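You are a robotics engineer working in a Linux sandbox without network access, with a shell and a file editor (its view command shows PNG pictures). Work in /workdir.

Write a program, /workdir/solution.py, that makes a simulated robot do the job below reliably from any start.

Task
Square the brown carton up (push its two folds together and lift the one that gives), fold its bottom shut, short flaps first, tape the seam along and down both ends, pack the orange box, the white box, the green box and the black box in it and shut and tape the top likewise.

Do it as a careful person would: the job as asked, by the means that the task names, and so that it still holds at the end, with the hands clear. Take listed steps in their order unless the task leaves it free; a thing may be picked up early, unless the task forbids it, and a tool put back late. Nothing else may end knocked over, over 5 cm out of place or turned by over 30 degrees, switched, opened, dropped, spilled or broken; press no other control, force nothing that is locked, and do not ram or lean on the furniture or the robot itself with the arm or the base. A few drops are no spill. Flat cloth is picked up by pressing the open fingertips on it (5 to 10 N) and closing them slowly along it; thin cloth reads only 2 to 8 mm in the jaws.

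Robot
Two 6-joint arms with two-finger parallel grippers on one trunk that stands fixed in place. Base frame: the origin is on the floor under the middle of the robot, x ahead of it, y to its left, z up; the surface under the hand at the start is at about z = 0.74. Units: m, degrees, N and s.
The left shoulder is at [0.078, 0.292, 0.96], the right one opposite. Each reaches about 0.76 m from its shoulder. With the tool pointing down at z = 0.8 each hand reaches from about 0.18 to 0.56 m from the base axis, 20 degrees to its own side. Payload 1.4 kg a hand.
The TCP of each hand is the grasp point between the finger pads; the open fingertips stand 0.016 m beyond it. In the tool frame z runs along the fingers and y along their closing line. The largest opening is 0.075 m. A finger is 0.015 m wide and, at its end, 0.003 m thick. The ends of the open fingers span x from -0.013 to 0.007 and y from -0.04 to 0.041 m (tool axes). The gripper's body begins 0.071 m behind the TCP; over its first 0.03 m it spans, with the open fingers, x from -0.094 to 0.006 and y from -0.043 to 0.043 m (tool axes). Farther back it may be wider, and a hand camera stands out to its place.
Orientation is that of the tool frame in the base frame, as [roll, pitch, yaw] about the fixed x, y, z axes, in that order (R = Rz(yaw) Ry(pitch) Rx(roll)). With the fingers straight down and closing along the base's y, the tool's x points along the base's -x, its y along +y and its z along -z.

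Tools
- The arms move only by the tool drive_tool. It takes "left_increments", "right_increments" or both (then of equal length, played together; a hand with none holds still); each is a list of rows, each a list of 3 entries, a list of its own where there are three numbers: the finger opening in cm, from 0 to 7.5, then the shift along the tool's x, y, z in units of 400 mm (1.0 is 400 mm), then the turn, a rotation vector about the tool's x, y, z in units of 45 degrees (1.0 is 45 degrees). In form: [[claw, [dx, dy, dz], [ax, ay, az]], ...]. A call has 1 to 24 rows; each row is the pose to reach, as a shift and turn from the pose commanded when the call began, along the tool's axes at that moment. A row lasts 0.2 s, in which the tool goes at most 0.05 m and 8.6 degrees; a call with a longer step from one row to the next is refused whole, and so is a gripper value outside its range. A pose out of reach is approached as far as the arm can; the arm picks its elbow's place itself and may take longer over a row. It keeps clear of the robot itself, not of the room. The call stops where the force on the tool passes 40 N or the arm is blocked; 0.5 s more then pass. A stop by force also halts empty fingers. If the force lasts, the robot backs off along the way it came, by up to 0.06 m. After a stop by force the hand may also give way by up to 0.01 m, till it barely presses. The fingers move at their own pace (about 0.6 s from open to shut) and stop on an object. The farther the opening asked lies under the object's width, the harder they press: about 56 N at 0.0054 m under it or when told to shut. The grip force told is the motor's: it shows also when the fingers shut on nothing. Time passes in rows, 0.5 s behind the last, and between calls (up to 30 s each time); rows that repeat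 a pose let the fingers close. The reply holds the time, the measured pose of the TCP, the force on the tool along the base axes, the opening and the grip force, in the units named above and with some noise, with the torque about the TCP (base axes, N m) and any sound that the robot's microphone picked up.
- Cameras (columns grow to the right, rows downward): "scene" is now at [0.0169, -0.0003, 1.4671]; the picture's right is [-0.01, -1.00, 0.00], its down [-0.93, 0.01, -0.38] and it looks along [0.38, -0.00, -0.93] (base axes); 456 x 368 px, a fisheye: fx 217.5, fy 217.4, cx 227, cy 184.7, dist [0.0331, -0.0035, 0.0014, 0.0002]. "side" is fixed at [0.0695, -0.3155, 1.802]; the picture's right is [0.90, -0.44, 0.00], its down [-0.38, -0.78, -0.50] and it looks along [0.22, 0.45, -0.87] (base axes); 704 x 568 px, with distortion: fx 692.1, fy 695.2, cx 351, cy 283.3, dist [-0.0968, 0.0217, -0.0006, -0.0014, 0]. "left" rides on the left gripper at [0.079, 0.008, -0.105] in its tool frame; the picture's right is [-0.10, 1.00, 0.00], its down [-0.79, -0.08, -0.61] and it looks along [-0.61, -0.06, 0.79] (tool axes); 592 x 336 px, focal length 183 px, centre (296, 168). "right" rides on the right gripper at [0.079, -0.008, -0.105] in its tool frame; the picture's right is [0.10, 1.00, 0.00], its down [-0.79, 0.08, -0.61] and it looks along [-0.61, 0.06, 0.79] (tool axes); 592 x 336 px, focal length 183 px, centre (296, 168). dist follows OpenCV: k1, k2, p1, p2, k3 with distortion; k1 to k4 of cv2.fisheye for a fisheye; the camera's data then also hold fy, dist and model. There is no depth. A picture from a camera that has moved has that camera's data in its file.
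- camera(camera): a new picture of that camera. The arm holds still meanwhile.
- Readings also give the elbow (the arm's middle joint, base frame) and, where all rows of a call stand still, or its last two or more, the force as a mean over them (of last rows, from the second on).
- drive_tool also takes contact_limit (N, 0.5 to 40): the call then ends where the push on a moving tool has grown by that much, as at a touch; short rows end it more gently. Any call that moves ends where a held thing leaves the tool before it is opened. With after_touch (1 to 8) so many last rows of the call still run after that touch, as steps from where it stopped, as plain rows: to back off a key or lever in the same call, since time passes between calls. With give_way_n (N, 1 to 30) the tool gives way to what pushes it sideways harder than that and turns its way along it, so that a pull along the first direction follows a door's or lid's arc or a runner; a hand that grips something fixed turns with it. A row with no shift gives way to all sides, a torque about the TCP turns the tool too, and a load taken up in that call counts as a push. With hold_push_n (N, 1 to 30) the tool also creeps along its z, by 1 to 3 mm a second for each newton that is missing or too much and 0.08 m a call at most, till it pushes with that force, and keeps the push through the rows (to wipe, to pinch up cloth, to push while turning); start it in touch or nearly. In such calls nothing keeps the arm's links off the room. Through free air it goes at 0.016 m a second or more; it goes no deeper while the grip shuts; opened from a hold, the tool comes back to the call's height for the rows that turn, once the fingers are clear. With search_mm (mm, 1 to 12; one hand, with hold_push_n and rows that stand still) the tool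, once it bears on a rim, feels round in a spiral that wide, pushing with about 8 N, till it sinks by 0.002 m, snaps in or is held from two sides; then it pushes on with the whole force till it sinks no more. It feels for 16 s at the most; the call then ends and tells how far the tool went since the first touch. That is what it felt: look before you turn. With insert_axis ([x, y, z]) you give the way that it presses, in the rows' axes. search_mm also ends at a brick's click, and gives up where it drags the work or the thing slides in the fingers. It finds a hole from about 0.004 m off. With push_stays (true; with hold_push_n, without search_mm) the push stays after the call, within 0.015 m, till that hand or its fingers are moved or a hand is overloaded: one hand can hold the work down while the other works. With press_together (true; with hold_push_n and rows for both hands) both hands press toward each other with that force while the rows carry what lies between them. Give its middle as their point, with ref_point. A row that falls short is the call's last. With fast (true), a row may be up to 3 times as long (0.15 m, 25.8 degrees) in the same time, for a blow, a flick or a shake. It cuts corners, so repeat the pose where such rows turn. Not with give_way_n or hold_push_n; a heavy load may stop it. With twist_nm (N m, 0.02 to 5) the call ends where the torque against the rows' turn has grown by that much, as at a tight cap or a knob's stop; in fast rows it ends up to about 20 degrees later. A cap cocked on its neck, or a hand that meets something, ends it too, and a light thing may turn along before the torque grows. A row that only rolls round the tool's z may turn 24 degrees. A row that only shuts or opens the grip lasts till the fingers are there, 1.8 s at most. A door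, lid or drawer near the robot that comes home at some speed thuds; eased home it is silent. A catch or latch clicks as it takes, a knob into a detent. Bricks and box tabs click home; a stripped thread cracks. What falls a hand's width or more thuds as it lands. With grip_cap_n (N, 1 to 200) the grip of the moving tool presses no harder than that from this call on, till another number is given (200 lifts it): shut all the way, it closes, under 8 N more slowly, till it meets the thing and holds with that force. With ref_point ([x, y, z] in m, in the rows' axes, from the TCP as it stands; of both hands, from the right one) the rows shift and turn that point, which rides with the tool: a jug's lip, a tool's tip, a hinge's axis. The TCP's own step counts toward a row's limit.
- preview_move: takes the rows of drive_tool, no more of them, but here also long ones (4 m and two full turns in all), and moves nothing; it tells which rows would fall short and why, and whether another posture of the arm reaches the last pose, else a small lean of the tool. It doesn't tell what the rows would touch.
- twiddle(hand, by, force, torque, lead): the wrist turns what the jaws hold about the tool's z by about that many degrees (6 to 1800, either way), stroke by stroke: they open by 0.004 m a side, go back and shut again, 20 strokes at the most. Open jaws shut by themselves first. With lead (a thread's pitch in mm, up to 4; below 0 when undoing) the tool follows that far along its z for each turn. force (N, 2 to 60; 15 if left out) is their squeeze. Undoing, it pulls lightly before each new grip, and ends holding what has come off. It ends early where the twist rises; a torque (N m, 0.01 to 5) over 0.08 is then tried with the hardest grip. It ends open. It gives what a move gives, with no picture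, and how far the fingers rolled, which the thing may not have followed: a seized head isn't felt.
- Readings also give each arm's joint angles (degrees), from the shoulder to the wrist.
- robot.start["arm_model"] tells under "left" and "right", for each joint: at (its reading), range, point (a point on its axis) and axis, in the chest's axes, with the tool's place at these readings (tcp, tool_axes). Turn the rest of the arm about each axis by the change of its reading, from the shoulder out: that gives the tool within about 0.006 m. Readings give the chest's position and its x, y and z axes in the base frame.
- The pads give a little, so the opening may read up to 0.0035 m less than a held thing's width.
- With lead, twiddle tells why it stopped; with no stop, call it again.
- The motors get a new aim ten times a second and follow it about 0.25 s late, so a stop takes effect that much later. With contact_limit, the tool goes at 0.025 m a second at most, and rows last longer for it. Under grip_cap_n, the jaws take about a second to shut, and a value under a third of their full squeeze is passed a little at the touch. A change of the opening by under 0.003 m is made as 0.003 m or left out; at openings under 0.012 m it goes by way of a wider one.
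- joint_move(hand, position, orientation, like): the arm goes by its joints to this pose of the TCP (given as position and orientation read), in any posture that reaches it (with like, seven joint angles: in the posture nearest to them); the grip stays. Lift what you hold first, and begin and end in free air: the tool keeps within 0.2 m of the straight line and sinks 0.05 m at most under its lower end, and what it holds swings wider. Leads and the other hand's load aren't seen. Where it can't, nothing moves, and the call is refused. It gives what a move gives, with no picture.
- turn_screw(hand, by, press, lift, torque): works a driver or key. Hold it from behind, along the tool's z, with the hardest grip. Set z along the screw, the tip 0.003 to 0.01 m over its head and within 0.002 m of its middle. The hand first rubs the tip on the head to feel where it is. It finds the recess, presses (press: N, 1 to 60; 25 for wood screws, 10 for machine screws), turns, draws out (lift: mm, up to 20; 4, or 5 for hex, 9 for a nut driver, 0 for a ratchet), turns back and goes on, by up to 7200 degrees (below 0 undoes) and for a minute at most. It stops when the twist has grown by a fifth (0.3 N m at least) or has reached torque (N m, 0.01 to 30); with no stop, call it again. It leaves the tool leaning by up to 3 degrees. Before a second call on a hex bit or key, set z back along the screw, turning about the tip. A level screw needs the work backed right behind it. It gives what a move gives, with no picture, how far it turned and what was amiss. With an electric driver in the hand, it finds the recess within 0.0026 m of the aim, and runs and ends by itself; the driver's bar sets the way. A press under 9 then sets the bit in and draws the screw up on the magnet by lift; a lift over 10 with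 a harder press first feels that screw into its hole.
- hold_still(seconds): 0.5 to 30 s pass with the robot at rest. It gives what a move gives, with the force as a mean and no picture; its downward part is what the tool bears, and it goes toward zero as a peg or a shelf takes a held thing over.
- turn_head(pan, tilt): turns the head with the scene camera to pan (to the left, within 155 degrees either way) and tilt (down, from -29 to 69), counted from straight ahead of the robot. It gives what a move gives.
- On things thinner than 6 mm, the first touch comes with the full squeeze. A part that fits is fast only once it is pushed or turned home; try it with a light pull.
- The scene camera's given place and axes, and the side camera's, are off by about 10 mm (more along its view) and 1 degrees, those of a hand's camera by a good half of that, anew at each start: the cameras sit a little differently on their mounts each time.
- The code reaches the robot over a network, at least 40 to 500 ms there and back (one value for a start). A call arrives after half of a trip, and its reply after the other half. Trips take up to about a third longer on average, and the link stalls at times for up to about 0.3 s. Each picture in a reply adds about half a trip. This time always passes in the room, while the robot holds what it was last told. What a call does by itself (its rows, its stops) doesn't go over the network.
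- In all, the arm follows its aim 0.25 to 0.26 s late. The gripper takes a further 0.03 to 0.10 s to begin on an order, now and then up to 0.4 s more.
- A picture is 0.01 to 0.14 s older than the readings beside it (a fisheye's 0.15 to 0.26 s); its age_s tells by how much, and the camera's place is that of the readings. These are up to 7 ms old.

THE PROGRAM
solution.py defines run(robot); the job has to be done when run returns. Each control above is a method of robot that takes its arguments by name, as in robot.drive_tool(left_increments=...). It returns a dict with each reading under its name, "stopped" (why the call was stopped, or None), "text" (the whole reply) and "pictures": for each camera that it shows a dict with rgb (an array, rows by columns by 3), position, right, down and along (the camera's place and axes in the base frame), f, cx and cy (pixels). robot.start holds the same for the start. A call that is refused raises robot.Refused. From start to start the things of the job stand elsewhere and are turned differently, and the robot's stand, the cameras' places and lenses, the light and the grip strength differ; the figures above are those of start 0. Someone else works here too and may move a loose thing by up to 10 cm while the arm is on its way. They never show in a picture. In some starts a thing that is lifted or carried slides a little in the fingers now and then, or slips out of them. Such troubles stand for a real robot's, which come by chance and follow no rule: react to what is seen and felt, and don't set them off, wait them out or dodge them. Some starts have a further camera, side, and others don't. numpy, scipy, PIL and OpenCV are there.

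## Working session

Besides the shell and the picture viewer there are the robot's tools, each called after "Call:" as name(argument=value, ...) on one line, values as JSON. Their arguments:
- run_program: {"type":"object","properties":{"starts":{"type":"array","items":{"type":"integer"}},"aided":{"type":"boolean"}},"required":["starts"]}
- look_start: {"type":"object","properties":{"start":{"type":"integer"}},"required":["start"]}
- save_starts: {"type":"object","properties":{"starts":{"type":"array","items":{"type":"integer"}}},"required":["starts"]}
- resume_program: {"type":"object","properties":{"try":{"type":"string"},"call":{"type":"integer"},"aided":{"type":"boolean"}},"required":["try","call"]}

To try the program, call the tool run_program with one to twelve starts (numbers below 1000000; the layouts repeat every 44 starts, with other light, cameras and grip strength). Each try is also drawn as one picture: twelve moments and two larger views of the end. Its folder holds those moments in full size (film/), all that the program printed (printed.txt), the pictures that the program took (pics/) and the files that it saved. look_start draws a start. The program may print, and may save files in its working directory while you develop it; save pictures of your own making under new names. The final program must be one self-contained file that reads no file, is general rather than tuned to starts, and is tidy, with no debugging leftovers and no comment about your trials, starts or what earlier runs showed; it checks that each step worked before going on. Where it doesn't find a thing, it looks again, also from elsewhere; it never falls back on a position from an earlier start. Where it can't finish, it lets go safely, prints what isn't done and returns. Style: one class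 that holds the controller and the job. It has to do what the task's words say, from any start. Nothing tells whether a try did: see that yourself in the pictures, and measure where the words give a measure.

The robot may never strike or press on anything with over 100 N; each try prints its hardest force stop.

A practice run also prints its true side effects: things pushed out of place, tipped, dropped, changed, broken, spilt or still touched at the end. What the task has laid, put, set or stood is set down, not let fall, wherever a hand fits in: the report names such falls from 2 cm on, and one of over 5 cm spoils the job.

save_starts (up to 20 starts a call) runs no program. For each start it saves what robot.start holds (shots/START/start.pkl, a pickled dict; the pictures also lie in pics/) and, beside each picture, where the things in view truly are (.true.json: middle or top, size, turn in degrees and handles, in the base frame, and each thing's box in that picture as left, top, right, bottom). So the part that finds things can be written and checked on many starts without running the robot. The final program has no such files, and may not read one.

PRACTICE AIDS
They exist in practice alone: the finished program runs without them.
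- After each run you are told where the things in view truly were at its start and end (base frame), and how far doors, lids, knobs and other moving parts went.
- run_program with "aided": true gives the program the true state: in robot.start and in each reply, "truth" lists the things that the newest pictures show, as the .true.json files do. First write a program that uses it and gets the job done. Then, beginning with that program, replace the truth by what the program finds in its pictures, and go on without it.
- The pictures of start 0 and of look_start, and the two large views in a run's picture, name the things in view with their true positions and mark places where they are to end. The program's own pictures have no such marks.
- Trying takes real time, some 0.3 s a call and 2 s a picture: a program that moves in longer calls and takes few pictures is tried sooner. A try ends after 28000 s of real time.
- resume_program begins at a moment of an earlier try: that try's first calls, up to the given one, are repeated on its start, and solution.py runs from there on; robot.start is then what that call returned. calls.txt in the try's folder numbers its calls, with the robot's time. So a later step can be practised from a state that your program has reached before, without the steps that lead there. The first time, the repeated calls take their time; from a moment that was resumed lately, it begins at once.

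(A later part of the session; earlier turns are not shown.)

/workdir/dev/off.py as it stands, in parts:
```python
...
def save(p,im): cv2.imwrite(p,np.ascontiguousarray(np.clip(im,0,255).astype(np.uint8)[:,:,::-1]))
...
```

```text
truly, parts that move: brown carton right bottom flap turns from 90 (shut) to 0 (open) degrees: -0 at the start, -0 to 164.4 on the way, 89.7 at the end; brown carton left wall turns from 90 (shut) to 0 (open) degrees: 2 at the start, 2 to 135 on the way, 87 at the end; brown carton left top flap turns from 90 (shut) to 0 (open) degrees: 0 at the start, 0 to 104.5 on the way, 89.9 at the end; brown carton front top flap turns from 90 (shut) to 0 (open) degrees: 0 at the start, -0.7 to 90.8 on the way, 90.2 at the end; brown carton left bottom flap turns from 90 (shut) to 0 (open) degrees: 0 at the start, 0 to 167.1 on the way, 89.7 at the end; brown carton front bottom flap turns from 90 (shut) to 0 (open) degrees: 0 at the start, 0 to 90.6 on the way, 90 at the end; brown carton back wall turns from 90 (shut) to 0 (open) degrees: 178 at the start, 45 to 178 on the way, 93 at the end; brown carton back top flap turns from 90 (shut) to 0 (open) degrees: 0 at the start, 0 to 90.4 on the way, 90.3 at the end
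The carton is packed, and shut and taped at both ends.

start 2028: the program ran to its end; ended at 1204 s after 694 calls; force stops 0; side effects: none; picture: runs/094_start2028/film.png
truly, at the start (base frame, m): orange box middle [0.459, -0.033, 0.757], turned -56.0 degrees; brown carton inside top [0.257, 0.195, 0.808], turned -78.0 degrees; white box middle [0.563, -0.038, 0.757], turned 119.0 degrees; green box middle [0.549, 0.167, 0.757], turned 134.0 degrees; black box middle [0.57, 0.298, 0.757], turned 37.0 degrees; brown carton left wall middle [0.29, 0.233, 0.748], turned to 2.0 degrees (shut 90.0, open 0.0); brown carton left top flap middle [0.363, 0.249, 0.748], turned to 0.0 degrees (shut 90.0, open 0.0); brown carton left bottom flap middle [0.216, 0.217, 0.748], turned to 0.0 degrees (shut 90.0, open 0.0); brown carton front top flap middle [0.373, 0.22, 0.742], turned to 0.0 degrees (shut 90.0, open 0.0); brown carton front bottom flap middle [0.219, 0.187, 0.742], turned to 0.0 degrees (shut 90.0, open 0.0); red tape gun middle [0.329, 0.432, 0.769], turned 6.0 degrees; brown carton back wall middle [0.323, 0.077, 0.75], turned to 178.0 degrees (shut 90.0, open 0.0); blue case middle [0.5, -0.222, 0.761], turned -90.0 degrees; brown carton back top flap middle [0.4, 0.093, 0.75], turned to 0.0 degrees (shut 90.0, open 0.0); brown carton back bottom flap middle [0.246, 0.06, 0.75], turned to 0.0 degrees (shut 90.0, open 0.0); brown carton right wall middle [0.329, 0.047, 0.744], turned to 2.0 degrees (shut 90.0, open 0.0)
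truly, at the end (base frame, m): brown carton middle [0.368, 0.024, 0.787], turned 24.0 degrees; orange box middle [0.34, -0.07, 0.764], turned 112.0 degrees; brown carton inside top [0.396, -0.037, 0.748], turned 24.0 degrees; white box middle [0.407, -0.04, 0.76], turned -66.0 degrees; green box middle [0.339, -0.07, 0.798], turned -66.0 degrees; black box middle [0.397, -0.044, 0.794], turned 113.0 degrees; roll hub middle [0.24, 0.605, 0.756], turned -90.0 degrees; red tape gun middle [0.326, 0.427, 0.769], turned 7.0 degrees; white guide roller middle [0.355, 0.585, 0.762], turned -90.0 degrees; clamp disc middle [0.25, 0.745, 0.747], turned -90.0 degrees; black guide roller middle [0.42, 0.585, 0.762], turned -90.0 degrees; red end cap middle [0.49, 0.585, 0.747], turned 90.0 degrees
truly, parts that move: brown carton left wall turns from 90 (shut) to 0 (open) degrees: 2 at the start, 2 to 135.1 on the way, 87.1 at the end; brown carton left top flap turns from 90 (shut) to 0 (open) degrees: 0 at the start, 0 to 103.5 on the way, 89.9 at the end; brown carton left bottom flap turns from 90 (shut) to 0 (open) degrees: 0 at the start, 0 to 166.8 on the way, 89.6 at the end; brown carton front top flap turns from 90 (shut) to 0 (open) degrees: 0 at the start, 0 to 90.8 on the way, 90.2 at the end; brown carton front bottom flap turns from 90 (shut) to 0 (open) degrees: 0 at the start, 0 to 90.6 on the way, 90 at the end; brown carton back wall turns from 90 (shut) to 0 (open) degrees: 178 at the start, 45 to 178 on the way, 92.9 at the end; brown carton back top flap turns from 90 (shut) to 0 (open) degrees: 0 at the start, -1 to 90.4 on the way, 90.3 at the end; brown carton back bottom flap turns from 90 (shut) to 0 (open) degrees: 0 at the start, -28.9 to 90.5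 on the way, 90 at the end
The carton is packed, and shut and taped at both ends.

start 2029: the program ran to its end; ended at 1307 s after 669 calls; force stops 0; side effects: none; picture: runs/094_start2029/film.png
truly, at the start (base frame, m): orange box middle [0.668, -0.043, 0.757], turned 109.0 degrees; brown carton inside top [0.326, 0.1, 0.808], turned -74.0 degrees; white box middle [0.57, -0.054, 0.757], turned -52.0 degrees; green box middle [0.508, -0.161, 0.757], turned 179.0 degrees; black box middle [0.672, 0.17, 0.757], turned -83.0 degrees; brown carton left wall middle [0.356, 0.139, 0.748], turned to 2.0 degrees (shut 90.0, open 0.0); brown carton left top flap middle [0.428, 0.159, 0.748], turned to 0.0 degrees (shut 90.0, open 0.0); brown carton left bottom flap middle [0.283, 0.119, 0.748], turned to 0.0 degrees (shut 90.0, open 0.0); brown carton front top flap middle [0.44, 0.131, 0.742], turned to 0.0 degrees (shut 90.0, open 0.0); brown carton front bottom flap middle [0.288, 0.089, 0.742], turned to 0.0 degrees (shut 90.0, open 0.0); brown carton back wall middle [0.399, -0.015, 0.75], turned to 178.0 degrees (shut 90.0, open 0.0); brown carton back top flap middle [0.475, 0.006, 0.75], turned to 0.0 degrees (shut 90.0, open 0.0); red tape gun middle [0.488, 0.337, 0.769], turned 10.0 degrees; brown carton back bottom flap middle [0.323, -0.036, 0.75], turned to 0.0 degrees (shut 90.0, open 0.0); brown carton right wall middle [0.407, -0.044, 0.744], turned to 2.0 degrees (shut 90.0, open 0.0); brown carton right bottom flap middle [0.335, -0.064, 0.744], turned to -0.0 degrees (shut 90.0, open 0.0)
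truly, at the end (base frame, m): brown carton middle [0.35, 0.014, 0.787], turned 22.0 degrees; orange box middle [0.32, -0.084, 0.764], turned 113.0 degrees; brown carton inside top [0.376, -0.048, 0.748], turned 22.0 degrees; white box middle [0.385, -0.059, 0.76], turned 112.0 degrees; green box middle [0.312, -0.083, 0.798], turned -69.0 degrees; black box middle [0.373, -0.059, 0.794], turned 112.0 degrees; roll hub middle [0.34, 0.505, 0.756], turned -90.0 degrees; clamp disc middle [0.35, 0.645, 0.747], turned -90.0 degrees; white guide roller middle [0.455, 0.485, 0.762], turned -90.0 degrees; guard film roll middle [0.34, 0.785, 0.755], turned -90.0 degrees; black guide roller middle [0.52, 0.485, 0.762], turned -90.0 degrees
truly, parts that move: brown carton left wall turns from 90 (shut) to 0 (open) degrees: 2 at the start, 2 to 135 on the way, 90.8 at the end; brown carton left top flap turns from 90 (shut) to 0 (open) degrees: 0 at the start, 0 to 104.5 on the way, 89.9 at the end; brown carton left bottom flap turns from 90 (shut) to 0 (open) degrees: 0 at the start, 0 to 166.5 on the way, 89.7 at the end; brown carton front top flap turns from 90 (shut) to 0 (open) degrees: 0 at the start, 0 to 90.9 on the way, 90.2 at the end; brown carton front bottom flap turns from 90 (shut) to 0 (open) degrees: 0 at the start, 0 to 91 on the way, 90 at the end; brown carton back wall turns from 90 (shut) to 0 (open) degrees: 178 at the start, 45 to 178 on the way, 89.2 at the end; brown carton back top flap turns from 90 (shut) to 0 (open) degrees: 0 at the start, 0 to 90.4 on the way, 90.3 at the end; brown carton back bottom flap turns from 90 (shut) to 0 (open) degrees: 0 at the start, -29.2 to 90.8 on the way, 90 at the end
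The carton is packed, and shut and taped at both ends.

start 2030: the program ran to its end; ended at 1232 s after 695 calls; force stops 0; side effects: none; picture: runs/094_start2030/film.png
truly, at the start (base frame, m): orange box middle [0.648, -0.093, 0.757], turned 161.0 degrees; brown carton inside top [0.329, 0.143, 0.808], turned -68.0 degrees; white box middle [0.659, 0.013, 0.757], turned 88.0 degrees; green box middle [0.566, 0.236, 0.757], turned 38.0 degrees; black box middle [0.661, 0.229, 0.757], turned 68.0 degrees; brown carton left bottom flap middle [0.285, 0.158, 0.748], turned to 0.0 degrees (shut 90.0, open 0.0); brown carton left wall middle [0.354, 0.186, 0.748], turned to 2.0 degrees (shut 90.0, open 0.0); brown carton front bottom flap middle [0.292, 0.129, 0.742], turned to 0.0 degrees (shut 90.0, open 0.0); brown carton left top flap middle [0.424, 0.214, 0.748], turned to 0.0 degrees (shut 90.0, open 0.0); brown carton front top flap middle [0.439, 0.187, 0.742], turned to 0.0 degrees (shut 90.0, open 0.0); brown carton back bottom flap middle [0.34, 0.008, 0.75], turned to 0.0 degrees (shut 90.0, open 0.0); brown carton back wall middle [0.413, 0.037, 0.75], turned to 178.0 degrees (shut 90.0, open 0.0); brown carton right bottom flap middle [0.354, -0.018, 0.744], turned to -0.0 degrees (shut 90.0, open 0.0); brown carton right wall middle [0.424, 0.009, 0.744], turned to 2.0 degrees (shut 90.0, open 0.0); brown carton back top flap middle [0.486, 0.066, 0.75], turned to 0.0 degrees (shut 90.0, open 0.0); red tape gun middle [0.447, 0.386, 0.769], turned 4.0 degrees
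truly, at the end (base frame, m): brown carton middle [0.35, 0.013, 0.787], turned 23.0 degrees; orange box middle [0.325, -0.082, 0.764], turned -65.0 degrees; brown carton inside top [0.376, -0.048, 0.748], turned 23.0 degrees; white box middle [0.388, -0.056, 0.762], turned 112.0 degrees; green box middle [0.317, -0.086, 0.798], turned 114.0 degrees; black box middle [0.372, -0.056, 0.795], turned 114.0 degrees; roll hub middle [0.34, 0.555, 0.756], turned -90.0 degrees; clamp disc middle [0.35, 0.695, 0.747], turned -90.0 degrees; white guide roller middle [0.455, 0.535, 0.762], turned -90.0 degrees; red tape gun middle [0.458, 0.385, 0.769], turned 3.0 degrees; black guide roller middle [0.52, 0.535, 0.762], turned -90.0 degrees; guard film roll middle [0.34, 0.835, 0.755], turned -90.0 degrees
truly, parts that move: brown carton left bottom flap turns from 90 (shut) to 0 (open) degrees: 0 at the start, 0 to 166.3 on the way, 89.7 at the end; brown carton left wall turns from 90 (shut) to 0 (open) degrees: 2 at the start, 2 to 135 on the way, 88.7 at the end; brown carton front bottom flap turns from 90 (shut) to 0 (open) degrees: 0 at the start, 0 to 90.8 on the way, 90 at the end; brown carton left top flap turns from 90 (shut) to 0 (open) degrees: 0 at the start, 0 to 104.5 on the way, 89.9 at the end; brown carton front top flap turns from 90 (shut) to 0 (open) degrees: 0 at the start, -0.1 to 91.2 on the way, 90.2 at the end; brown carton back bottom flap turns from 90 (shut) to 0 (open) degrees: 0 at the start, -28.2 to 90.7 on the way, 90 at the end; brown carton back wall turns from 90 (shut) to 0 (open) degrees: 178 at the start, 45 to 178 on the way, 91.3 at the end; brown carton right bottom flap turns from 90 (shut) to 0 (open) degrees: -0 at the start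, -0 to 164.6 on the way, 89.7 at the end
The carton is packed, and shut and taped at both ends.

start 2031: the program ran to its end; ended at 1143 s after 636 calls; force stops 0; side effects: none; picture: runs/094_start2031/film.png
truly, at the start (base frame, m): orange box middle [0.46, -0.146, 0.757], turned 40.0 degrees; brown carton inside top [0.266, 0.125, 0.808], turned -79.0 degrees; white box middle [0.483, 0.053, 0.757], turned 96.0 degrees; green box middle [0.581, -0.073, 0.757], turned -107.0 degrees; black box middle [0.477, 0.146, 0.757], turned -95.0 degrees; brown carton back bottom flap middle [0.252, -0.009, 0.75], turned to 0.0 degrees (shut 90.0, open 0.0); brown carton back wall middle [0.329, 0.005, 0.75], turned to 178.0 degrees (shut 90.0, open 0.0); brown carton left wall middle [0.299, 0.163, 0.748], turned to 2.0 degrees (shut 90.0, open 0.0); brown carton left bottom flap middle [0.225, 0.148, 0.748], turned to 0.0 degrees (shut 90.0, open 0.0); brown carton left top flap middle [0.373, 0.177, 0.748], turned to 0.0 degrees (shut 90.0, open 0.0); brown carton front bottom flap middle [0.227, 0.118, 0.742], turned to 0.0 degrees (shut 90.0, open 0.0); brown carton front top flap middle [0.382, 0.148, 0.742], turned to 0.0 degrees (shut 90.0, open 0.0); brown carton back top flap middle [0.407, 0.02, 0.75], turned to 0.0 degrees (shut 90.0, open 0.0); red tape gun middle [0.428, 0.339, 0.769], turned 6.0 degrees; white guide roller middle [0.355, 0.485, 0.762], turned -90.0 degrees; blue case middle [0.5, -0.322, 0.761], turned -90.0 degrees
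truly, at the end (base frame, m): brown carton middle [0.356, 0.014, 0.787], turned 22.0 degrees; orange box middle [0.324, -0.074, 0.764], turned 111.0 degrees; white box middle [0.389, -0.049, 0.76], turned 111.0 degrees; green box middle [0.32, -0.077, 0.798], turned -65.0 degrees; black box middle [0.378, -0.053, 0.794], turned -69.0 degrees; roll hub middle [0.24, 0.505, 0.756], turned -90.0 degrees; white guide roller middle [0.355, 0.485, 0.762], turned -90.0 degrees; clamp disc middle [0.25, 0.645, 0.747], turned -90.0 degrees; black guide roller middle [0.42, 0.485, 0.762], turned -90.0 degrees; guard film roll middle [0.24, 0.785, 0.755], turned -90.0 degrees; red tape gun middle [0.426, 0.339, 0.769], turned 7.0 degrees; red end cap middle [0.49, 0.485, 0.747], turned 90.0 degrees; brake washer middle [0.355, 0.805, 0.744], turned -90.0 degrees
truly, parts that move: brown carton back bottom flap turns from 90 (shut) to 0 (open) degrees: 0 at the start, -28.8 to 90.6 on the way, 90 at the end; brown carton back wall turns from 90 (shut) to 0 (open) degrees: 178 at the start, 45 to 178 on the way, 92.3 at the end; brown carton left wall turns from 90 (shut) to 0 (open) degrees: 2 at the start, 2 to 135 on the way, 87.7 at the end; brown carton left bottom flap turns from 90 (shut) to 0 (open) degrees: 0 at the start, 0 to 167.2 on the way, 89.7 at the end; brown carton left top flap turns from 90 (shut) to 0 (open) degrees: 0 at the start, 0 to 104.4 on the way, 89.8 at the end; brown carton front bottom flap turns from 90 (shut) to 0 (open) degrees: 0 at the start, -1.4 to 90.7 on the way, 90 at the end; brown carton front top flap turns from 90 (shut) to 0 (open) degrees: 0 at the start, -1.4 to 90.9 on the way, 90.1 at the end; brown carton back top flap turns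 from 90 (shut) to 0 (open) degrees: 0 at the start, -0.4 to 87.7 on the way, 87.3 at the end
The carton is packed, and shut and taped at both ends.

start 2032: the program ran to its end; ended at 714 s after 432 calls; force stops 0; side effects: none; picture: runs/094_start2032/film.png
truly, at the start (base frame, m): brown carton middle [0.423, 0.038, 0.742], turned -85.0 degrees; orange box middle [0.659, -0.111, 0.757], turned -6.0 degrees; brown carton inside top [0.384, 0.034, 0.808], turned -85.0 degrees; white box middle [0.591, -0.019, 0.757], turned -79.0 degrees; green box middle [0.614, 0.122, 0.757], turned -162.0 degrees; black box middle [0.722, 0.006, 0.757], turned -77.0 degrees; brown carton back bottom flap middle [0.356, -0.099, 0.75], turned to 0.0 degrees (shut 90.0, open 0.0); brown carton back wall middle [0.435, -0.092, 0.75], turned to 178.0 degrees (shut 90.0, open 0.0); brown carton left bottom flap middle [0.346, 0.061, 0.748], turned to 0.0 degrees (shut 90.0, open 0.0); brown carton left wall middle [0.421, 0.068, 0.748], turned to 2.0 degrees (shut 90.0, open 0.0); brown carton front bottom flap middle [0.345, 0.031, 0.742], turned to 0.0 degrees (shut 90.0, open 0.0); brown carton left top flap middle [0.495, 0.074, 0.748], turned to 0.0 degrees (shut 90.0, open 0.0); red tape gun middle [0.482, 0.339, 0.769], turned 12.0 degrees; brown carton back top flap middle [0.513, -0.085, 0.75], turned to 0.0 degrees (shut 90.0, open 0.0); brown carton front top flap middle [0.502, 0.044, 0.742], turned to 0.0 degrees (shut 90.0, open 0.0); roll hub middle [0.39, 0.505, 0.756], turned -90.0 degrees
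truly, at the end (base frame, m): brown carton middle [0.438, 0.011, 0.742], turned -82.0 degrees; orange box middle [0.409, -0.303, 0.757], turned -1.0 degrees; brown carton inside top [0.399, 0.005, 0.808], turned -82.0 degrees; white box middle [0.412, -0.384, 0.757], turned -1.0 degrees; green box middle [0.411, -0.465, 0.757], turned 180.0 degrees; black box middle [0.411, -0.544, 0.757], turned 180.0 degrees; roll hub middle [0.39, 0.505, 0.756], turned -90.0 degrees; clamp disc middle [0.4, 0.645, 0.747], turned -90.0 degrees; white guide roller middle [0.505, 0.485, 0.762], turned -90.0 degrees; guard film roll middle [0.39, 0.785, 0.755], turned -90.0 degrees; red tape gun middle [0.482, 0.339, 0.769], turned 12.0 degrees
truly, parts that move: brown carton back bottom flap turns from 90 (shut) to 0 (open) degrees: 0 at the start, 0 to 0.7 on the way, 0.5 at the end; brown carton back wall turns from 90 (shut) to 0 (open) degrees: 178 at the start, 109.1 to 178 on the way, 158.8 at the end; brown carton left bottom flap turns from 90 (shut) to 0 (open) degrees: 0 at the start, 0 to 0.3 on the way, 0.2 at the end; brown carton left wall turns from 90 (shut) to 0 (open) degrees: 2 at the start, 2 to 70.9 on the way, 21.2 at the end; brown carton front bottom flap turns from 90 (shut) to 0 (open) degrees: 0 at the start, 0 to 0.9 on the way, 0.8 at the end; brown carton left top flap turns from 90 (shut) to 0 (open) degrees: 0 at the start, 0 to 0 on the way, 0 at the end; brown carton back top flap turns from 90 (shut) to 0 (open) degrees: 0 at the start, 0 to 0 on the way, 0 at the end; brown carton front top flap turns from 90 (shut) to 0 (open) degrees: 0 at the start, 0 to 0.4 on the way, 0.3 at the end
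Stopped, as the flap was missed. Not done: standing it on end, folding the bottom shut, taping the bottom, turning the carton over, packing the orange box, packing the white box, packing the green box, packing the black box, folding the top shut, taping the top, putting the tape gun back.

start 2033: the program ran to its end; ended at 1081 s after 639 calls; force stops 0; side effects: none; picture: runs/094_start2033/film.png
truly, at the start (base frame, m): orange box middle [0.668, -0.144, 0.757], turned -100.0 degrees; brown carton inside top [0.348, 0.037, 0.808], turned -105.0 degrees; white box middle [0.539, -0.099, 0.757], turned -124.0 degrees; green box middle [0.67, 0.104, 0.757], turned 160.0 degrees; black box middle [0.608, 0.01, 0.757], turned -100.0 degrees; brown carton left bottom flap middle [0.321, 0.075, 0.748], turned to 0.0 degrees (shut 90.0, open 0.0); brown carton front bottom flap middle [0.31, 0.047, 0.742], turned to 0.0 degrees (shut 90.0, open 0.0); brown carton left wall middle [0.394, 0.056, 0.748], turned to 2.0 degrees (shut 90.0, open 0.0); brown carton left top flap middle [0.466, 0.037, 0.748], turned to 0.0 degrees (shut 90.0, open 0.0); brown carton back bottom flap middle [0.277, -0.079, 0.75], turned to 0.0 degrees (shut 90.0, open 0.0); brown carton front top flap middle [0.463, 0.007, 0.742], turned to 0.0 degrees (shut 90.0, open 0.0); brown carton back wall middle [0.354, -0.099, 0.75], turned to 178.0 degrees (shut 90.0, open 0.0); brown carton right bottom flap middle [0.274, -0.109, 0.744], turned to -0.0 degrees (shut 90.0, open 0.0); brown carton right wall middle [0.346, -0.128, 0.744], turned to 2.0 degrees (shut 90.0, open 0.0); red tape gun middle [0.454, 0.295, 0.769], turned 12.0 degrees; brown carton back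 top flap middle [0.43, -0.119, 0.75], turned to 0.0 degrees (shut 90.0, open 0.0)
truly, at the end (base frame, m): brown carton middle [0.345, -0.011, 0.787], turned 23.0 degrees; orange box middle [0.319, -0.107, 0.764], turned -65.0 degrees; brown carton inside top [0.371, -0.073, 0.748], turned 23.0 degrees; white box middle [0.382, -0.079, 0.76], turned -68.0 degrees; green box middle [0.311, -0.103, 0.798], turned -65.0 degrees; black box middle [0.369, -0.077, 0.794], turned -67.0 degrees; roll hub middle [0.34, 0.455, 0.756], turned -90.0 degrees; clamp disc middle [0.35, 0.595, 0.747], turned -90.0 degrees; guard film roll middle [0.34, 0.735, 0.755], turned -90.0 degrees; white guide roller middle [0.455, 0.435, 0.762], turned -90.0 degrees
truly, parts that move: brown carton left bottom flap turns from 90 (shut) to 0 (open) degrees: 0 at the start, 0 to 167.4 on the way, 89.7 at the end; brown carton front bottom flap turns from 90 (shut) to 0 (open) degrees: 0 at the start, 0 to 90.6 on the way, 90 at the end; brown carton left wall turns from 90 (shut) to 0 (open) degrees: 2 at the start, 2 to 135 on the way, 87 at the end; brown carton left top flap turns from 90 (shut) to 0 (open) degrees: 0 at the start, 0 to 104.2 on the way, 89.9 at the end; brown carton back bottom flap turns from 90 (shut) to 0 (open) degrees: 0 at the start, -22.2 to 90.6 on the way, 90 at the end; brown carton front top flap turns from 90 (shut) to 0 (open) degrees: 0 at the start, -0.7 to 90.8 on the way, 90.2 at the end; brown carton back wall turns from 90 (shut) to 0 (open) degrees: 178 at the start, 45 to 178 on the way, 93 at the end; brown carton right bottom flap turns from 90 (shut) to 0 (open) degrees: -0 at the start, -0 to 164.7 on the way, 93.4 at the end
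The carton is packed, and shut and taped at both ends.

start 2034: the program ran to its end; ended at 1118 s after 661 calls; force stops 0; side effects: none; picture: runs/094_start2034/film.png
truly, at the start (base frame, m): orange box middle [0.5, -0.095, 0.757], turned 49.0 degrees; brown carton inside top [0.318, 0.174, 0.808], turned -100.0 degrees; white box middle [0.553, 0.046, 0.757], turned 141.0 degrees; green box middle [0.525, 0.152, 0.757], turned -154.0 degrees; black box middle [0.618, 0.152, 0.757], turned -80.0 degrees; brown carton left bottom flap middle [0.288, 0.21, 0.748], turned to 0.0 degrees (shut 90.0, open 0.0); brown carton left wall middle [0.362, 0.198, 0.748], turned to 2.0 degrees (shut 90.0, open 0.0); brown carton back bottom flap middle [0.257, 0.053, 0.75], turned to 0.0 degrees (shut 90.0, open 0.0); brown carton back wall middle [0.335, 0.04, 0.75], turned to 178.0 degrees (shut 90.0, open 0.0); brown carton front bottom flap middle [0.279, 0.181, 0.742], turned to 0.0 degrees (shut 90.0, open 0.0); brown carton left top flap middle [0.436, 0.185, 0.748], turned to 0.0 degrees (shut 90.0, open 0.0); brown carton back top flap middle [0.413, 0.027, 0.75], turned to 0.0 degrees (shut 90.0, open 0.0); brown carton front top flap middle [0.434, 0.155, 0.742], turned to 0.0 degrees (shut 90.0, open 0.0); red tape gun middle [0.458, 0.383, 0.769], turned 7.0 degrees; white guide roller middle [0.405, 0.535, 0.762], turned -90.0 degrees; black guide roller middle [0.47, 0.535, 0.762], turned -90.0 degrees
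truly, at the end (base frame, m): brown carton middle [0.34, 0.006, 0.787], turned 27.0 degrees; orange box middle [0.322, -0.086, 0.764], turned 116.0 degrees; brown carton inside top [0.37, -0.054, 0.748], turned 27.0 degrees; white box middle [0.38, -0.053, 0.762], turned -64.0 degrees; green box middle [0.314, -0.09, 0.798], turned -62.0 degrees; black box middle [0.371, -0.061, 0.795], turned 116.0 degrees; roll hub middle [0.29, 0.555, 0.756], turned -90.0 degrees; clamp disc middle [0.3, 0.695, 0.747], turned -90.0 degrees; white guide roller middle [0.405, 0.535, 0.762], turned -90.0 degrees; black guide roller middle [0.47, 0.535, 0.762], turned -90.0 degrees; guard film roll middle [0.29, 0.835, 0.755], turned -90.0 degrees; red tape gun middle [0.453, 0.384, 0.769], turned 9.0 degrees
truly, parts that move: brown carton left bottom flap turns from 90 (shut) to 0 (open) degrees: 0 at the start, 0 to 166.5 on the way, 89.7 at the end; brown carton left wall turns from 90 (shut) to 0 (open) degrees: 2 at the start, 2 to 135 on the way, 87 at the end; brown carton back bottom flap turns from 90 (shut) to 0 (open) degrees: 0 at the start, -21.9 to 90.6 on the way, 90 at the end; brown carton back wall turns from 90 (shut) to 0 (open) degrees: 178 at the start, 45 to 178 on the way, 93 at the end; brown carton front bottom flap turns from 90 (shut) to 0 (open) degrees: 0 at the start, 0 to 90.7 on the way, 90 at the end; brown carton left top flap turns from 90 (shut) to 0 (open) degrees: 0 at the start, 0 to 104.1 on the way, 89.8 at the end; brown carton back top flap turns from 90 (shut) to 0 (open) degrees: 0 at the start, -0.5 to 90.4 on the way, 88.8 at the end; brown carton front top flap turns from 90 (shut) to 0 (open) degrees: 0 at the start, -0.4 to 90.8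 on the way, 90.1 at the end
The carton is packed, and shut and taped at both ends.

start 2035: the program ran to its end; ended at 1195 s after 636 calls; force stops 0; side effects: none; picture: runs/094_start2035/film.png
truly, at the start (base frame, m): orange box middle [0.459, -0.178, 0.757], turned 24.0 degrees; brown carton inside top [0.301, 0.087, 0.808], turned -111.0 degrees; white box middle [0.514, -0.019, 0.757], turned -131.0 degrees; green box middle [0.605, -0.01, 0.757], turned 93.0 degrees; black box middle [0.501, 0.097, 0.757], turned -108.0 degrees; brown carton left bottom flap middle [0.278, 0.127, 0.748], turned to 0.0 degrees (shut 90.0, open 0.0); brown carton left wall middle [0.348, 0.101, 0.748], turned to 2.0 degrees (shut 90.0, open 0.0); brown carton back wall middle [0.291, -0.049, 0.75], turned to 178.0 degrees (shut 90.0, open 0.0); brown carton back top flap middle [0.365, -0.077, 0.75], turned to 0.0 degrees (shut 90.0, open 0.0); brown carton front bottom flap middle [0.264, 0.101, 0.742], turned to 0.0 degrees (shut 90.0, open 0.0); brown carton left top flap middle [0.419, 0.074, 0.748], turned to 0.0 degrees (shut 90.0, open 0.0); brown carton back bottom flap middle [0.218, -0.021, 0.75], turned to 0.0 degrees (shut 90.0, open 0.0); brown carton front top flap middle [0.411, 0.044, 0.742], turned to 0.0 degrees (shut 90.0, open 0.0); red tape gun middle [0.493, 0.282, 0.769], turned 6.0 degrees; white guide roller middle [0.405, 0.435, 0.762], turned -90.0 degrees; black guide roller middle [0.47, 0.435, 0.762], turned -90.0 degrees
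truly, at the end (base frame, m): brown carton middle [0.375, -0.012, 0.787], turned 21.0 degrees; brown carton inside top [0.399, -0.074, 0.748], turned 21.0 degrees; white box middle [0.413, -0.083, 0.76], turned -68.0 degrees; green box middle [0.341, -0.108, 0.798], turned -67.0 degrees; black box middle [0.404, -0.086, 0.794], turned -69.0 degrees; roll hub middle [0.29, 0.455, 0.756], turned -90.0 degrees; clamp disc middle [0.3, 0.595, 0.747], turned -90.0 degrees; guard film roll middle [0.29, 0.735, 0.755], turned -90.0 degrees; white guide roller middle [0.405, 0.435, 0.762], turned -90.0 degrees; black guide roller middle [0.47, 0.435, 0.762], turned -90.0 degrees; brake washer middle [0.405, 0.755, 0.744], turned -90.0 degrees
truly, parts that move: brown carton left bottom flap turns from 90 (shut) to 0 (open) degrees: 0 at the start, 0 to 168.7 on the way, 89.7 at the end; brown carton left wall turns from 90 (shut) to 0 (open) degrees: 2 at the start, 2 to 135.1 on the way, 87.3 at the end; brown carton back wall turns from 90 (shut) to 0 (open) degrees: 178 at the start, 45 to 178 on the way, 92.7 at the end; brown carton back top flap turns from 90 (shut) to 0 (open) degrees: 0 at the start, -0.4 to 90.4 on the way, 90.3 at the end; brown carton front bottom flap turns from 90 (shut) to 0 (open) degrees: 0 at the start, -0.3 to 90.6 on the way, 90 at the end; brown carton left top flap turns from 90 (shut) to 0 (open) degrees: 0 at the start, 0 to 104.4 on the way, 89.9 at the end; brown carton back bottom flap turns from 90 (shut) to 0 (open) degrees: 0 at the start, -29 to 90.6 on the way, 90 at the end; brown carton front top flap turns from 90 (shut) to 0 (open) degrees: 0 at the start, 0 to 90.8 on the way, 90.2 at the end
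The carton is packed, and shut and taped at both ends.
```

```bash
cd /workdir; md5sum solution.py; ls runs/094_start2032; wc -l runs/094_start2032/calls.txt; sed -n '150,260p' runs/094_start2032/calls.txt | cut -c1-150 | awk '{printf "%s | ", $0} NR%3==0 {print ""}' | head -40; ls runs/094_start2032/pics | grep scene.png | tr '\n' ' '
```

```text
d3247263409697cd7c0b32520d0cb683  solution.py
calls.txt
film
film.png
pics
printed.txt
solution.py
432 runs/094_start2032/calls.txt
150 244.6 s drive_tool | 151 245.6 s drive_tool | 152 246.6 s drive_tool | 
153 248.2 s drive_tool | 154 249.8 s drive_tool | 155 251.1 s drive_tool | 
156 253.7 s drive_tool | 157 254.6 s drive_tool | 158 255.6 s drive_tool | 
159 256.7 s drive_tool | 160 257.9 s drive_tool | 161 259.1 s drive_tool | 
162 260.4 s drive_tool | 163 261.6 s drive_tool | 164 264.2 s drive_tool | 
165 265.9 s drive_tool | 166 268.9 s drive_tool | 167 269.0 s camera | 
168 274.8 s drive_tool | 169 276.2 s drive_tool | 170 277.3 s drive_tool | 
171 278.7 s drive_tool | 172 284.1 s drive_tool | 173 286.9 s drive_tool | 
174 288.8 s drive_tool | 175 294.0 s drive_tool | 176 294.1 s camera | 
177 300.6 s drive_tool | 178 301.8 s drive_tool | 179 302.8 s drive_tool | 
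180 303.8 s drive_tool | 181 304.8 s drive_tool | 182 306.2 s drive_tool | 
183 311.7 s drive_tool | 184 312.7 s drive_tool | 185 314.3 s drive_tool | 
186 319.6 s drive_tool | 187 319.7 s camera | 188 325.4 s drive_tool | 
189 325.6 s camera | 190 327.0 s drive_tool | 191 328.0 s drive_tool | 
192 329.0 s drive_tool | 193 330.6 s drive_tool | 194 332.3 s drive_tool | 
195 333.5 s drive_tool | 196 338.1 s drive_tool | 197 339.0 s drive_tool | 
198 339.8 s drive_tool | 199 340.8 s drive_tool | 200 341.9 s drive_tool | 
201 343.2 s drive_tool | 202 344.4 s drive_tool | 203 345.6 s drive_tool | 
204 346.8 s drive_tool | 205 348.2 s drive_tool | 206 349.9 s drive_tool | 
207 354.1 s drive_tool | 208 354.2 s camera | 209 359.5 s drive_tool | 
210 359.6 s camera | 211 360.8 s drive_tool | 212 361.8 s drive_tool | 
213 362.8 s drive_tool | 214 364.4 s drive_tool | 215 366.1 s drive_tool | 
216 367.3 s drive_tool | 217 370.7 s drive_tool | 218 371.5 s drive_tool | 
219 372.6 s drive_tool | 220 373.6 s drive_tool | 221 374.8 s drive_tool | 
222 376.0 s drive_tool | 223 377.2 s drive_tool | 224 378.4 s drive_tool | 
225 381.1 s drive_tool | 226 382.7 s drive_tool | 227 385.8 s drive_tool | 
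228 385.9 s camera | 229 389.9 s drive_tool | 230 391.1 s drive_tool | 
231 391.2 s camera | 232 392.4 s drive_tool | 233 393.4 s drive_tool | 
234 395.6 s drive_tool | 235 396.6 s drive_tool | 236 397.7 s drive_tool | 
237 398.7 s drive_tool | 238 399.7 s drive_tool | 239 401.8 s drive_tool | 
240 404.0 s drive_tool | 241 406.0 s drive_tool | 242 407.8 s drive_tool | 
243 411.7 s drive_tool | 244 414.9 s drive_tool | 245 415.7 s drive_tool | 
246 416.6 s drive_tool | 247 417.4 s drive_tool | 248 418.2 s drive_tool | 
249 419.0 s drive_tool | 250 420.0 s drive_tool | 251 420.8 s drive_tool | 
252 421.6 s drive_tool | 253 422.8 s drive_tool | 254 424.1 s drive_tool | 
255 424.9 s joint_move | 256 425.7 s joint_move | 257 428.9 s drive_tool | 
258 432.5 s drive_tool | 259 432.6 s camera | 260 436.6 s drive_tool | 
000_scene.png 003_scene.png 042_scene.png 043_scene.png 044_scene.png 045_scene.png 046_scene.png 047_scene.png 048_scene.png 076_scene.png 101_scene.png 126_scene.png 150_scene.png 173_scene.png 195_scene.png 205_scene.png 217_scene.png 239_scene.png 260_scene.png 263_scene.png 292_scene.png 295_scene.png 321_scene.png 322_scene.png 325_scene.png 342_scene.png 344_scene.png 347_scene.png 354_scene.png 369_scene.png 371_scene.png 374_scene.png 378_scene.png 395_scene.png 397_scene.png 400_scene.png 404_scene.png 421_scene.png 423_scene.png 426_scene.png 433_scene.png 448_scene.png 451_scene.png 
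```

View /workdir/runs/094_start2032/film.png

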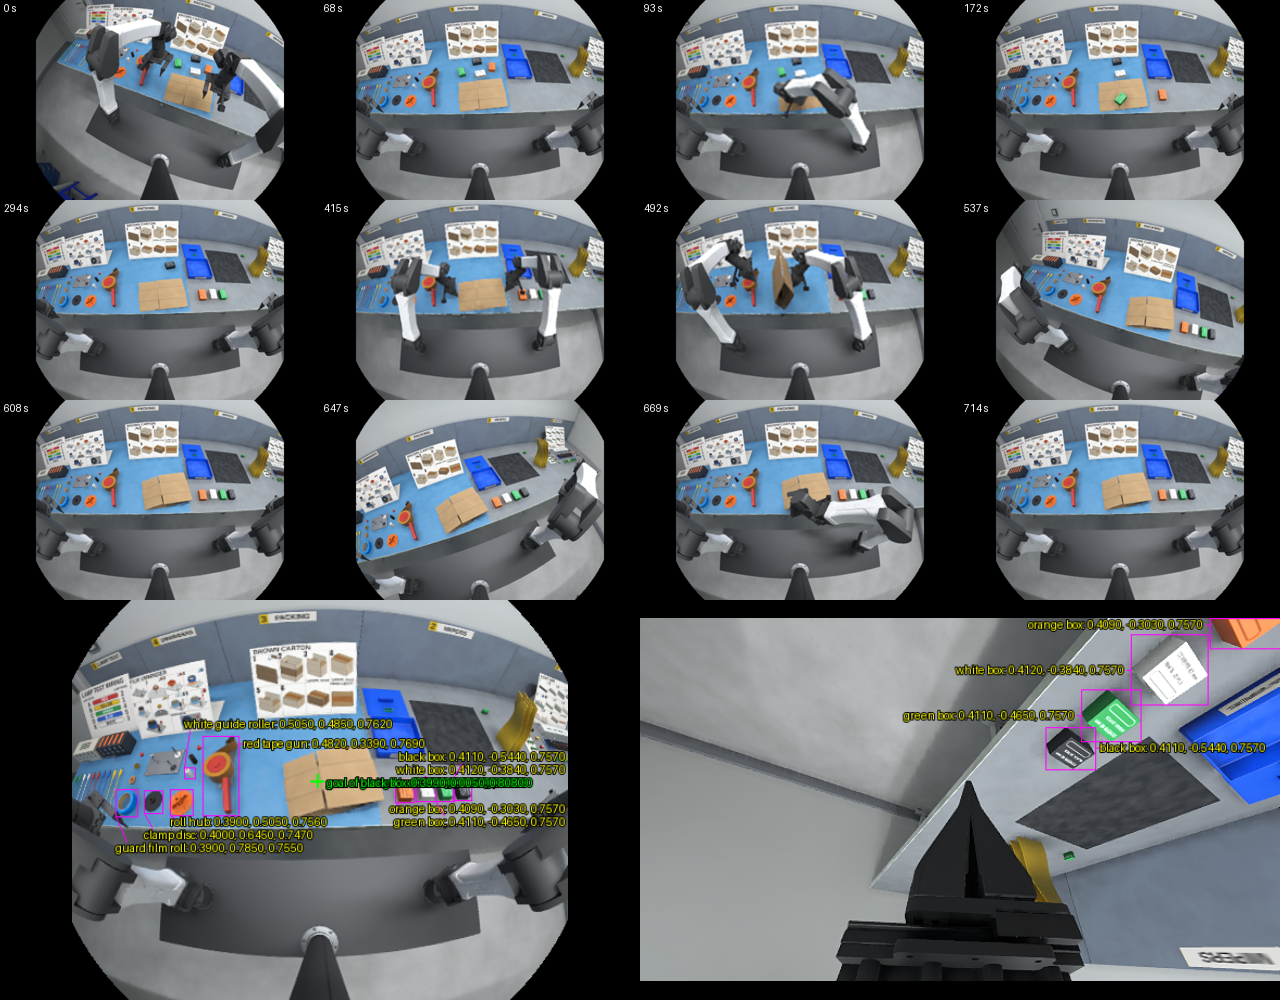

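```bash
cd /workdir; sed -n '258,305p' runs/094_start2032/calls.txt | awk '{printf "%s | ", $0} NR%4==0 {print ""}'; python3 - <<'E'
from PIL import Image
import glob
d='/workdir/runs/094_start2032/'
fs=[d+f'pics/{n}_scene.png' for n in ('260','263','292','295','321','322')]+sorted(glob.glob(d+'film/0[56]*'))
W=Image.new('RGB',(4*450,2*400))
for i,f in enumerate(fs):
    m=Image.open(f); s=m.size[0]/456
    m=m.crop([int(v*s) for v in (140,90,320,250)]).resize((450,400),Image.LANCZOS); W.paste(m,(450*(i%4),400*(i//4)))
W.save('/tmp/t.png')
E
grep -n "^def lying" -A22 src/a_geo.py; grep -n "def find_flat" -A16 src/*.py; grep -n "^def carton_solids" -A28 src/a_geo.py
```

```text
258 432.5 s drive_tool | 259 432.6 s camera | 260 436.6 s drive_tool | 261 437.8 s drive_tool | 
262 437.9 s camera | 263 439.1 s drive_tool | 264 440.1 s drive_tool | 265 442.3 s drive_tool | 
266 443.3 s drive_tool | 267 444.4 s drive_tool | 268 445.4 s drive_tool | 269 446.5 s drive_tool | 
270 448.5 s drive_tool | 271 450.7 s drive_tool | 272 452.6 s drive_tool | 273 454.4 s drive_tool | 
274 458.2 s drive_tool | 275 461.7 s drive_tool | 276 464.1 s drive_tool | 277 465.8 s drive_tool | 
278 467.2 s drive_tool | 279 468.6 s drive_tool | 280 469.8 s drive_tool | 281 471.0 s drive_tool | 
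282 491.6 s hold_still | 283 495.7 s drive_tool | 284 497.1 s drive_tool | 285 500.9 s drive_tool | 
286 501.0 s camera | 287 502.2 s camera | 288 508.3 s drive_tool | 289 509.9 s drive_tool | 
290 510.0 s camera | 291 511.3 s drive_tool | 292 513.7 s drive_tool | 293 514.5 s drive_tool | 
294 515.6 s drive_tool | 295 516.4 s drive_tool | 296 517.4 s drive_tool | 297 518.5 s drive_tool | 
298 519.3 s drive_tool | 299 520.1 s drive_tool | 300 521.0 s drive_tool | 301 521.8 s drive_tool | 
302 522.6 s drive_tool | 303 523.4 s joint_move | 304 524.2 s joint_move | 305 528.5 s drive_tool | 
234:def lying(x, y, yaw, skew=0, fold=2):
235-    """The solids of the carton on its side, with its bottom toward the robot; flat unless a fold is given."""
236-    fold += skew * np.sin(np.radians(fold))
237-    centre = vec(x, y, TABLE + CARD + WIDTH / 2 * np.sin(np.radians(fold)))
238-    return carton_solids(centre, rot(Z, yaw) @ np.c_[-Y, Z, -X], fold)
239-
240-
241-def on_flaps(x, y, yaw, skew=0, upper=ALL_UP):
242-    """The solids of the carton standing on its open flaps, out of square by a skew."""
243-    return carton_solids(vec(x, y, TABLE + HINGES[0] + FLAP), rot(Z, yaw), 90 + skew, upper)
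244-
245-
246-def upright(x, y, yaw, skew=0, upper=ALL_UP):
247-    """The solids of the carton standing on its shut bottom."""
248-    return carton_solids(vec(x, y, TABLE + HINGES[0] + CARD / 4), rot(Z, yaw), 90 + skew, upper, SHUT)
249-
250-
251-def on_end(x, y, yaw, skew=0, upper=ALL_UP):
252-    """The solids of the carton standing on a short wall, with its open top toward the robot."""
253-    return carton_solids(vec(x, y, TABLE + LENGTH / 2 + CARD), rot(Z, yaw) @ rot(Y, -90), 90 + skew, upper, SHUT)
254-
255-
256-def frame_of(solids, yaw):
src/c_calib.py:3:    def find_flat(self):
src/c_calib.py-4-        self.flat = self.seek_carton('flat carton', [lying], ((0.38, 0.03, 0), 0.26, 60))
src/c_calib.py-5-        return self.flat
src/c_calib.py-6-
src/c_calib.py-7-    def survey(self, hand, centre):
src/c_calib.py-8-        """Pictures of a spot from one hand, in postures that differ in every joint."""
src/c_calib.py-9-        views = []
src/c_calib.py-10-        heading = bearing(centre - arm_base(hand))
src/c_calib.py-11-        for lean, tilt, roll in ((30, 25, 40), (30, 25, -45), (10, 36, -60), (0, 14, 0), (-12, 25, -20),
src/c_calib.py-12-                                 (0, 30, 70), (15, 38, 20)):
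src/c_calib.py-13-            axes = facing(hand, lean, tilt, heading, roll)
src/c_calib.py-14-            position = centre + 0.02 * axes[:, 0]
src/c_calib.py-15-            position += axes[:, 2] * (0.94 - position[2]) / axes[2, 2]
src/c_calib.py-16-            position += max(0.165 - placed(hand_points(0.075), position, axes)[:, 0].min(), 0) * X
src/c_calib.py-17-            if self.margin(hand, (position, axes)) > 2:
src/c_calib.py-18-                with contextlib.suppress(Stopped):
src/c_calib.py-19-                    self.swing(hold=3, **{hand: (position, axes)})
214:def carton_solids(centre, axes, fold=90, upper=ALL_UP, lower=ALL_UP):
215-    """The carton's four walls, each followed by its flaps toward +z and -z, folded in by the given angles.
216-
217-    In the carton's frame x runs along the long walls and z along the tube. The walls face -y, +x, +y and -x.
218-    """
219-    across = rot(Z, fold) @ X
220-    corner = -(LENGTH * X + WIDTH * across) / 2
221-    solids = []
222-    for i, along in enumerate((X, across, -X, -across)):
223-        span, out = (LENGTH, WIDTH)[i % 2], np.cross(along, Z)
224-        wall = block((-CARD / 2, 0, -HINGES[i]), (span + CARD / 2, CARD, HINGES[i]))
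225-        flap = block((CARD / 2, -CARD / 2, 0), (span - CARD / 2, CARD / 2, FLAP + i % 2 * CARD / 2))
226-        solids.append(placed(wall, corner, np.c_[along, out, Z]))
227-        for end, angle in ((1, upper[i]), (-1, lower[i])):
228-            flap_axes = rot(along, -end * angle) @ np.c_[along, out, end * Z]
229-            solids.append(placed(flap, corner + out * CARD / 2 + end * HINGES[i] * Z, flap_axes))
230-        corner = corner + span * along
231-    return [placed(solid, centre, axes) for solid in solids]
232-
233-
234-def lying(x, y, yaw, skew=0, fold=2):
235-    """The solids of the carton on its side, with its bottom toward the robot; flat unless a fold is given."""
236-    fold += skew * np.sin(np.radians(fold))
237-    centre = vec(x, y, TABLE + CARD + WIDTH / 2 * np.sin(np.radians(fold)))
238-    return carton_solids(centre, rot(Z, yaw) @ np.c_[-Y, Z, -X], fold)
239-
240-
241-def on_flaps(x, y, yaw, skew=0, upper=ALL_UP):
242-    """The solids of the carton standing on its open flaps, out of square by a skew."""
```

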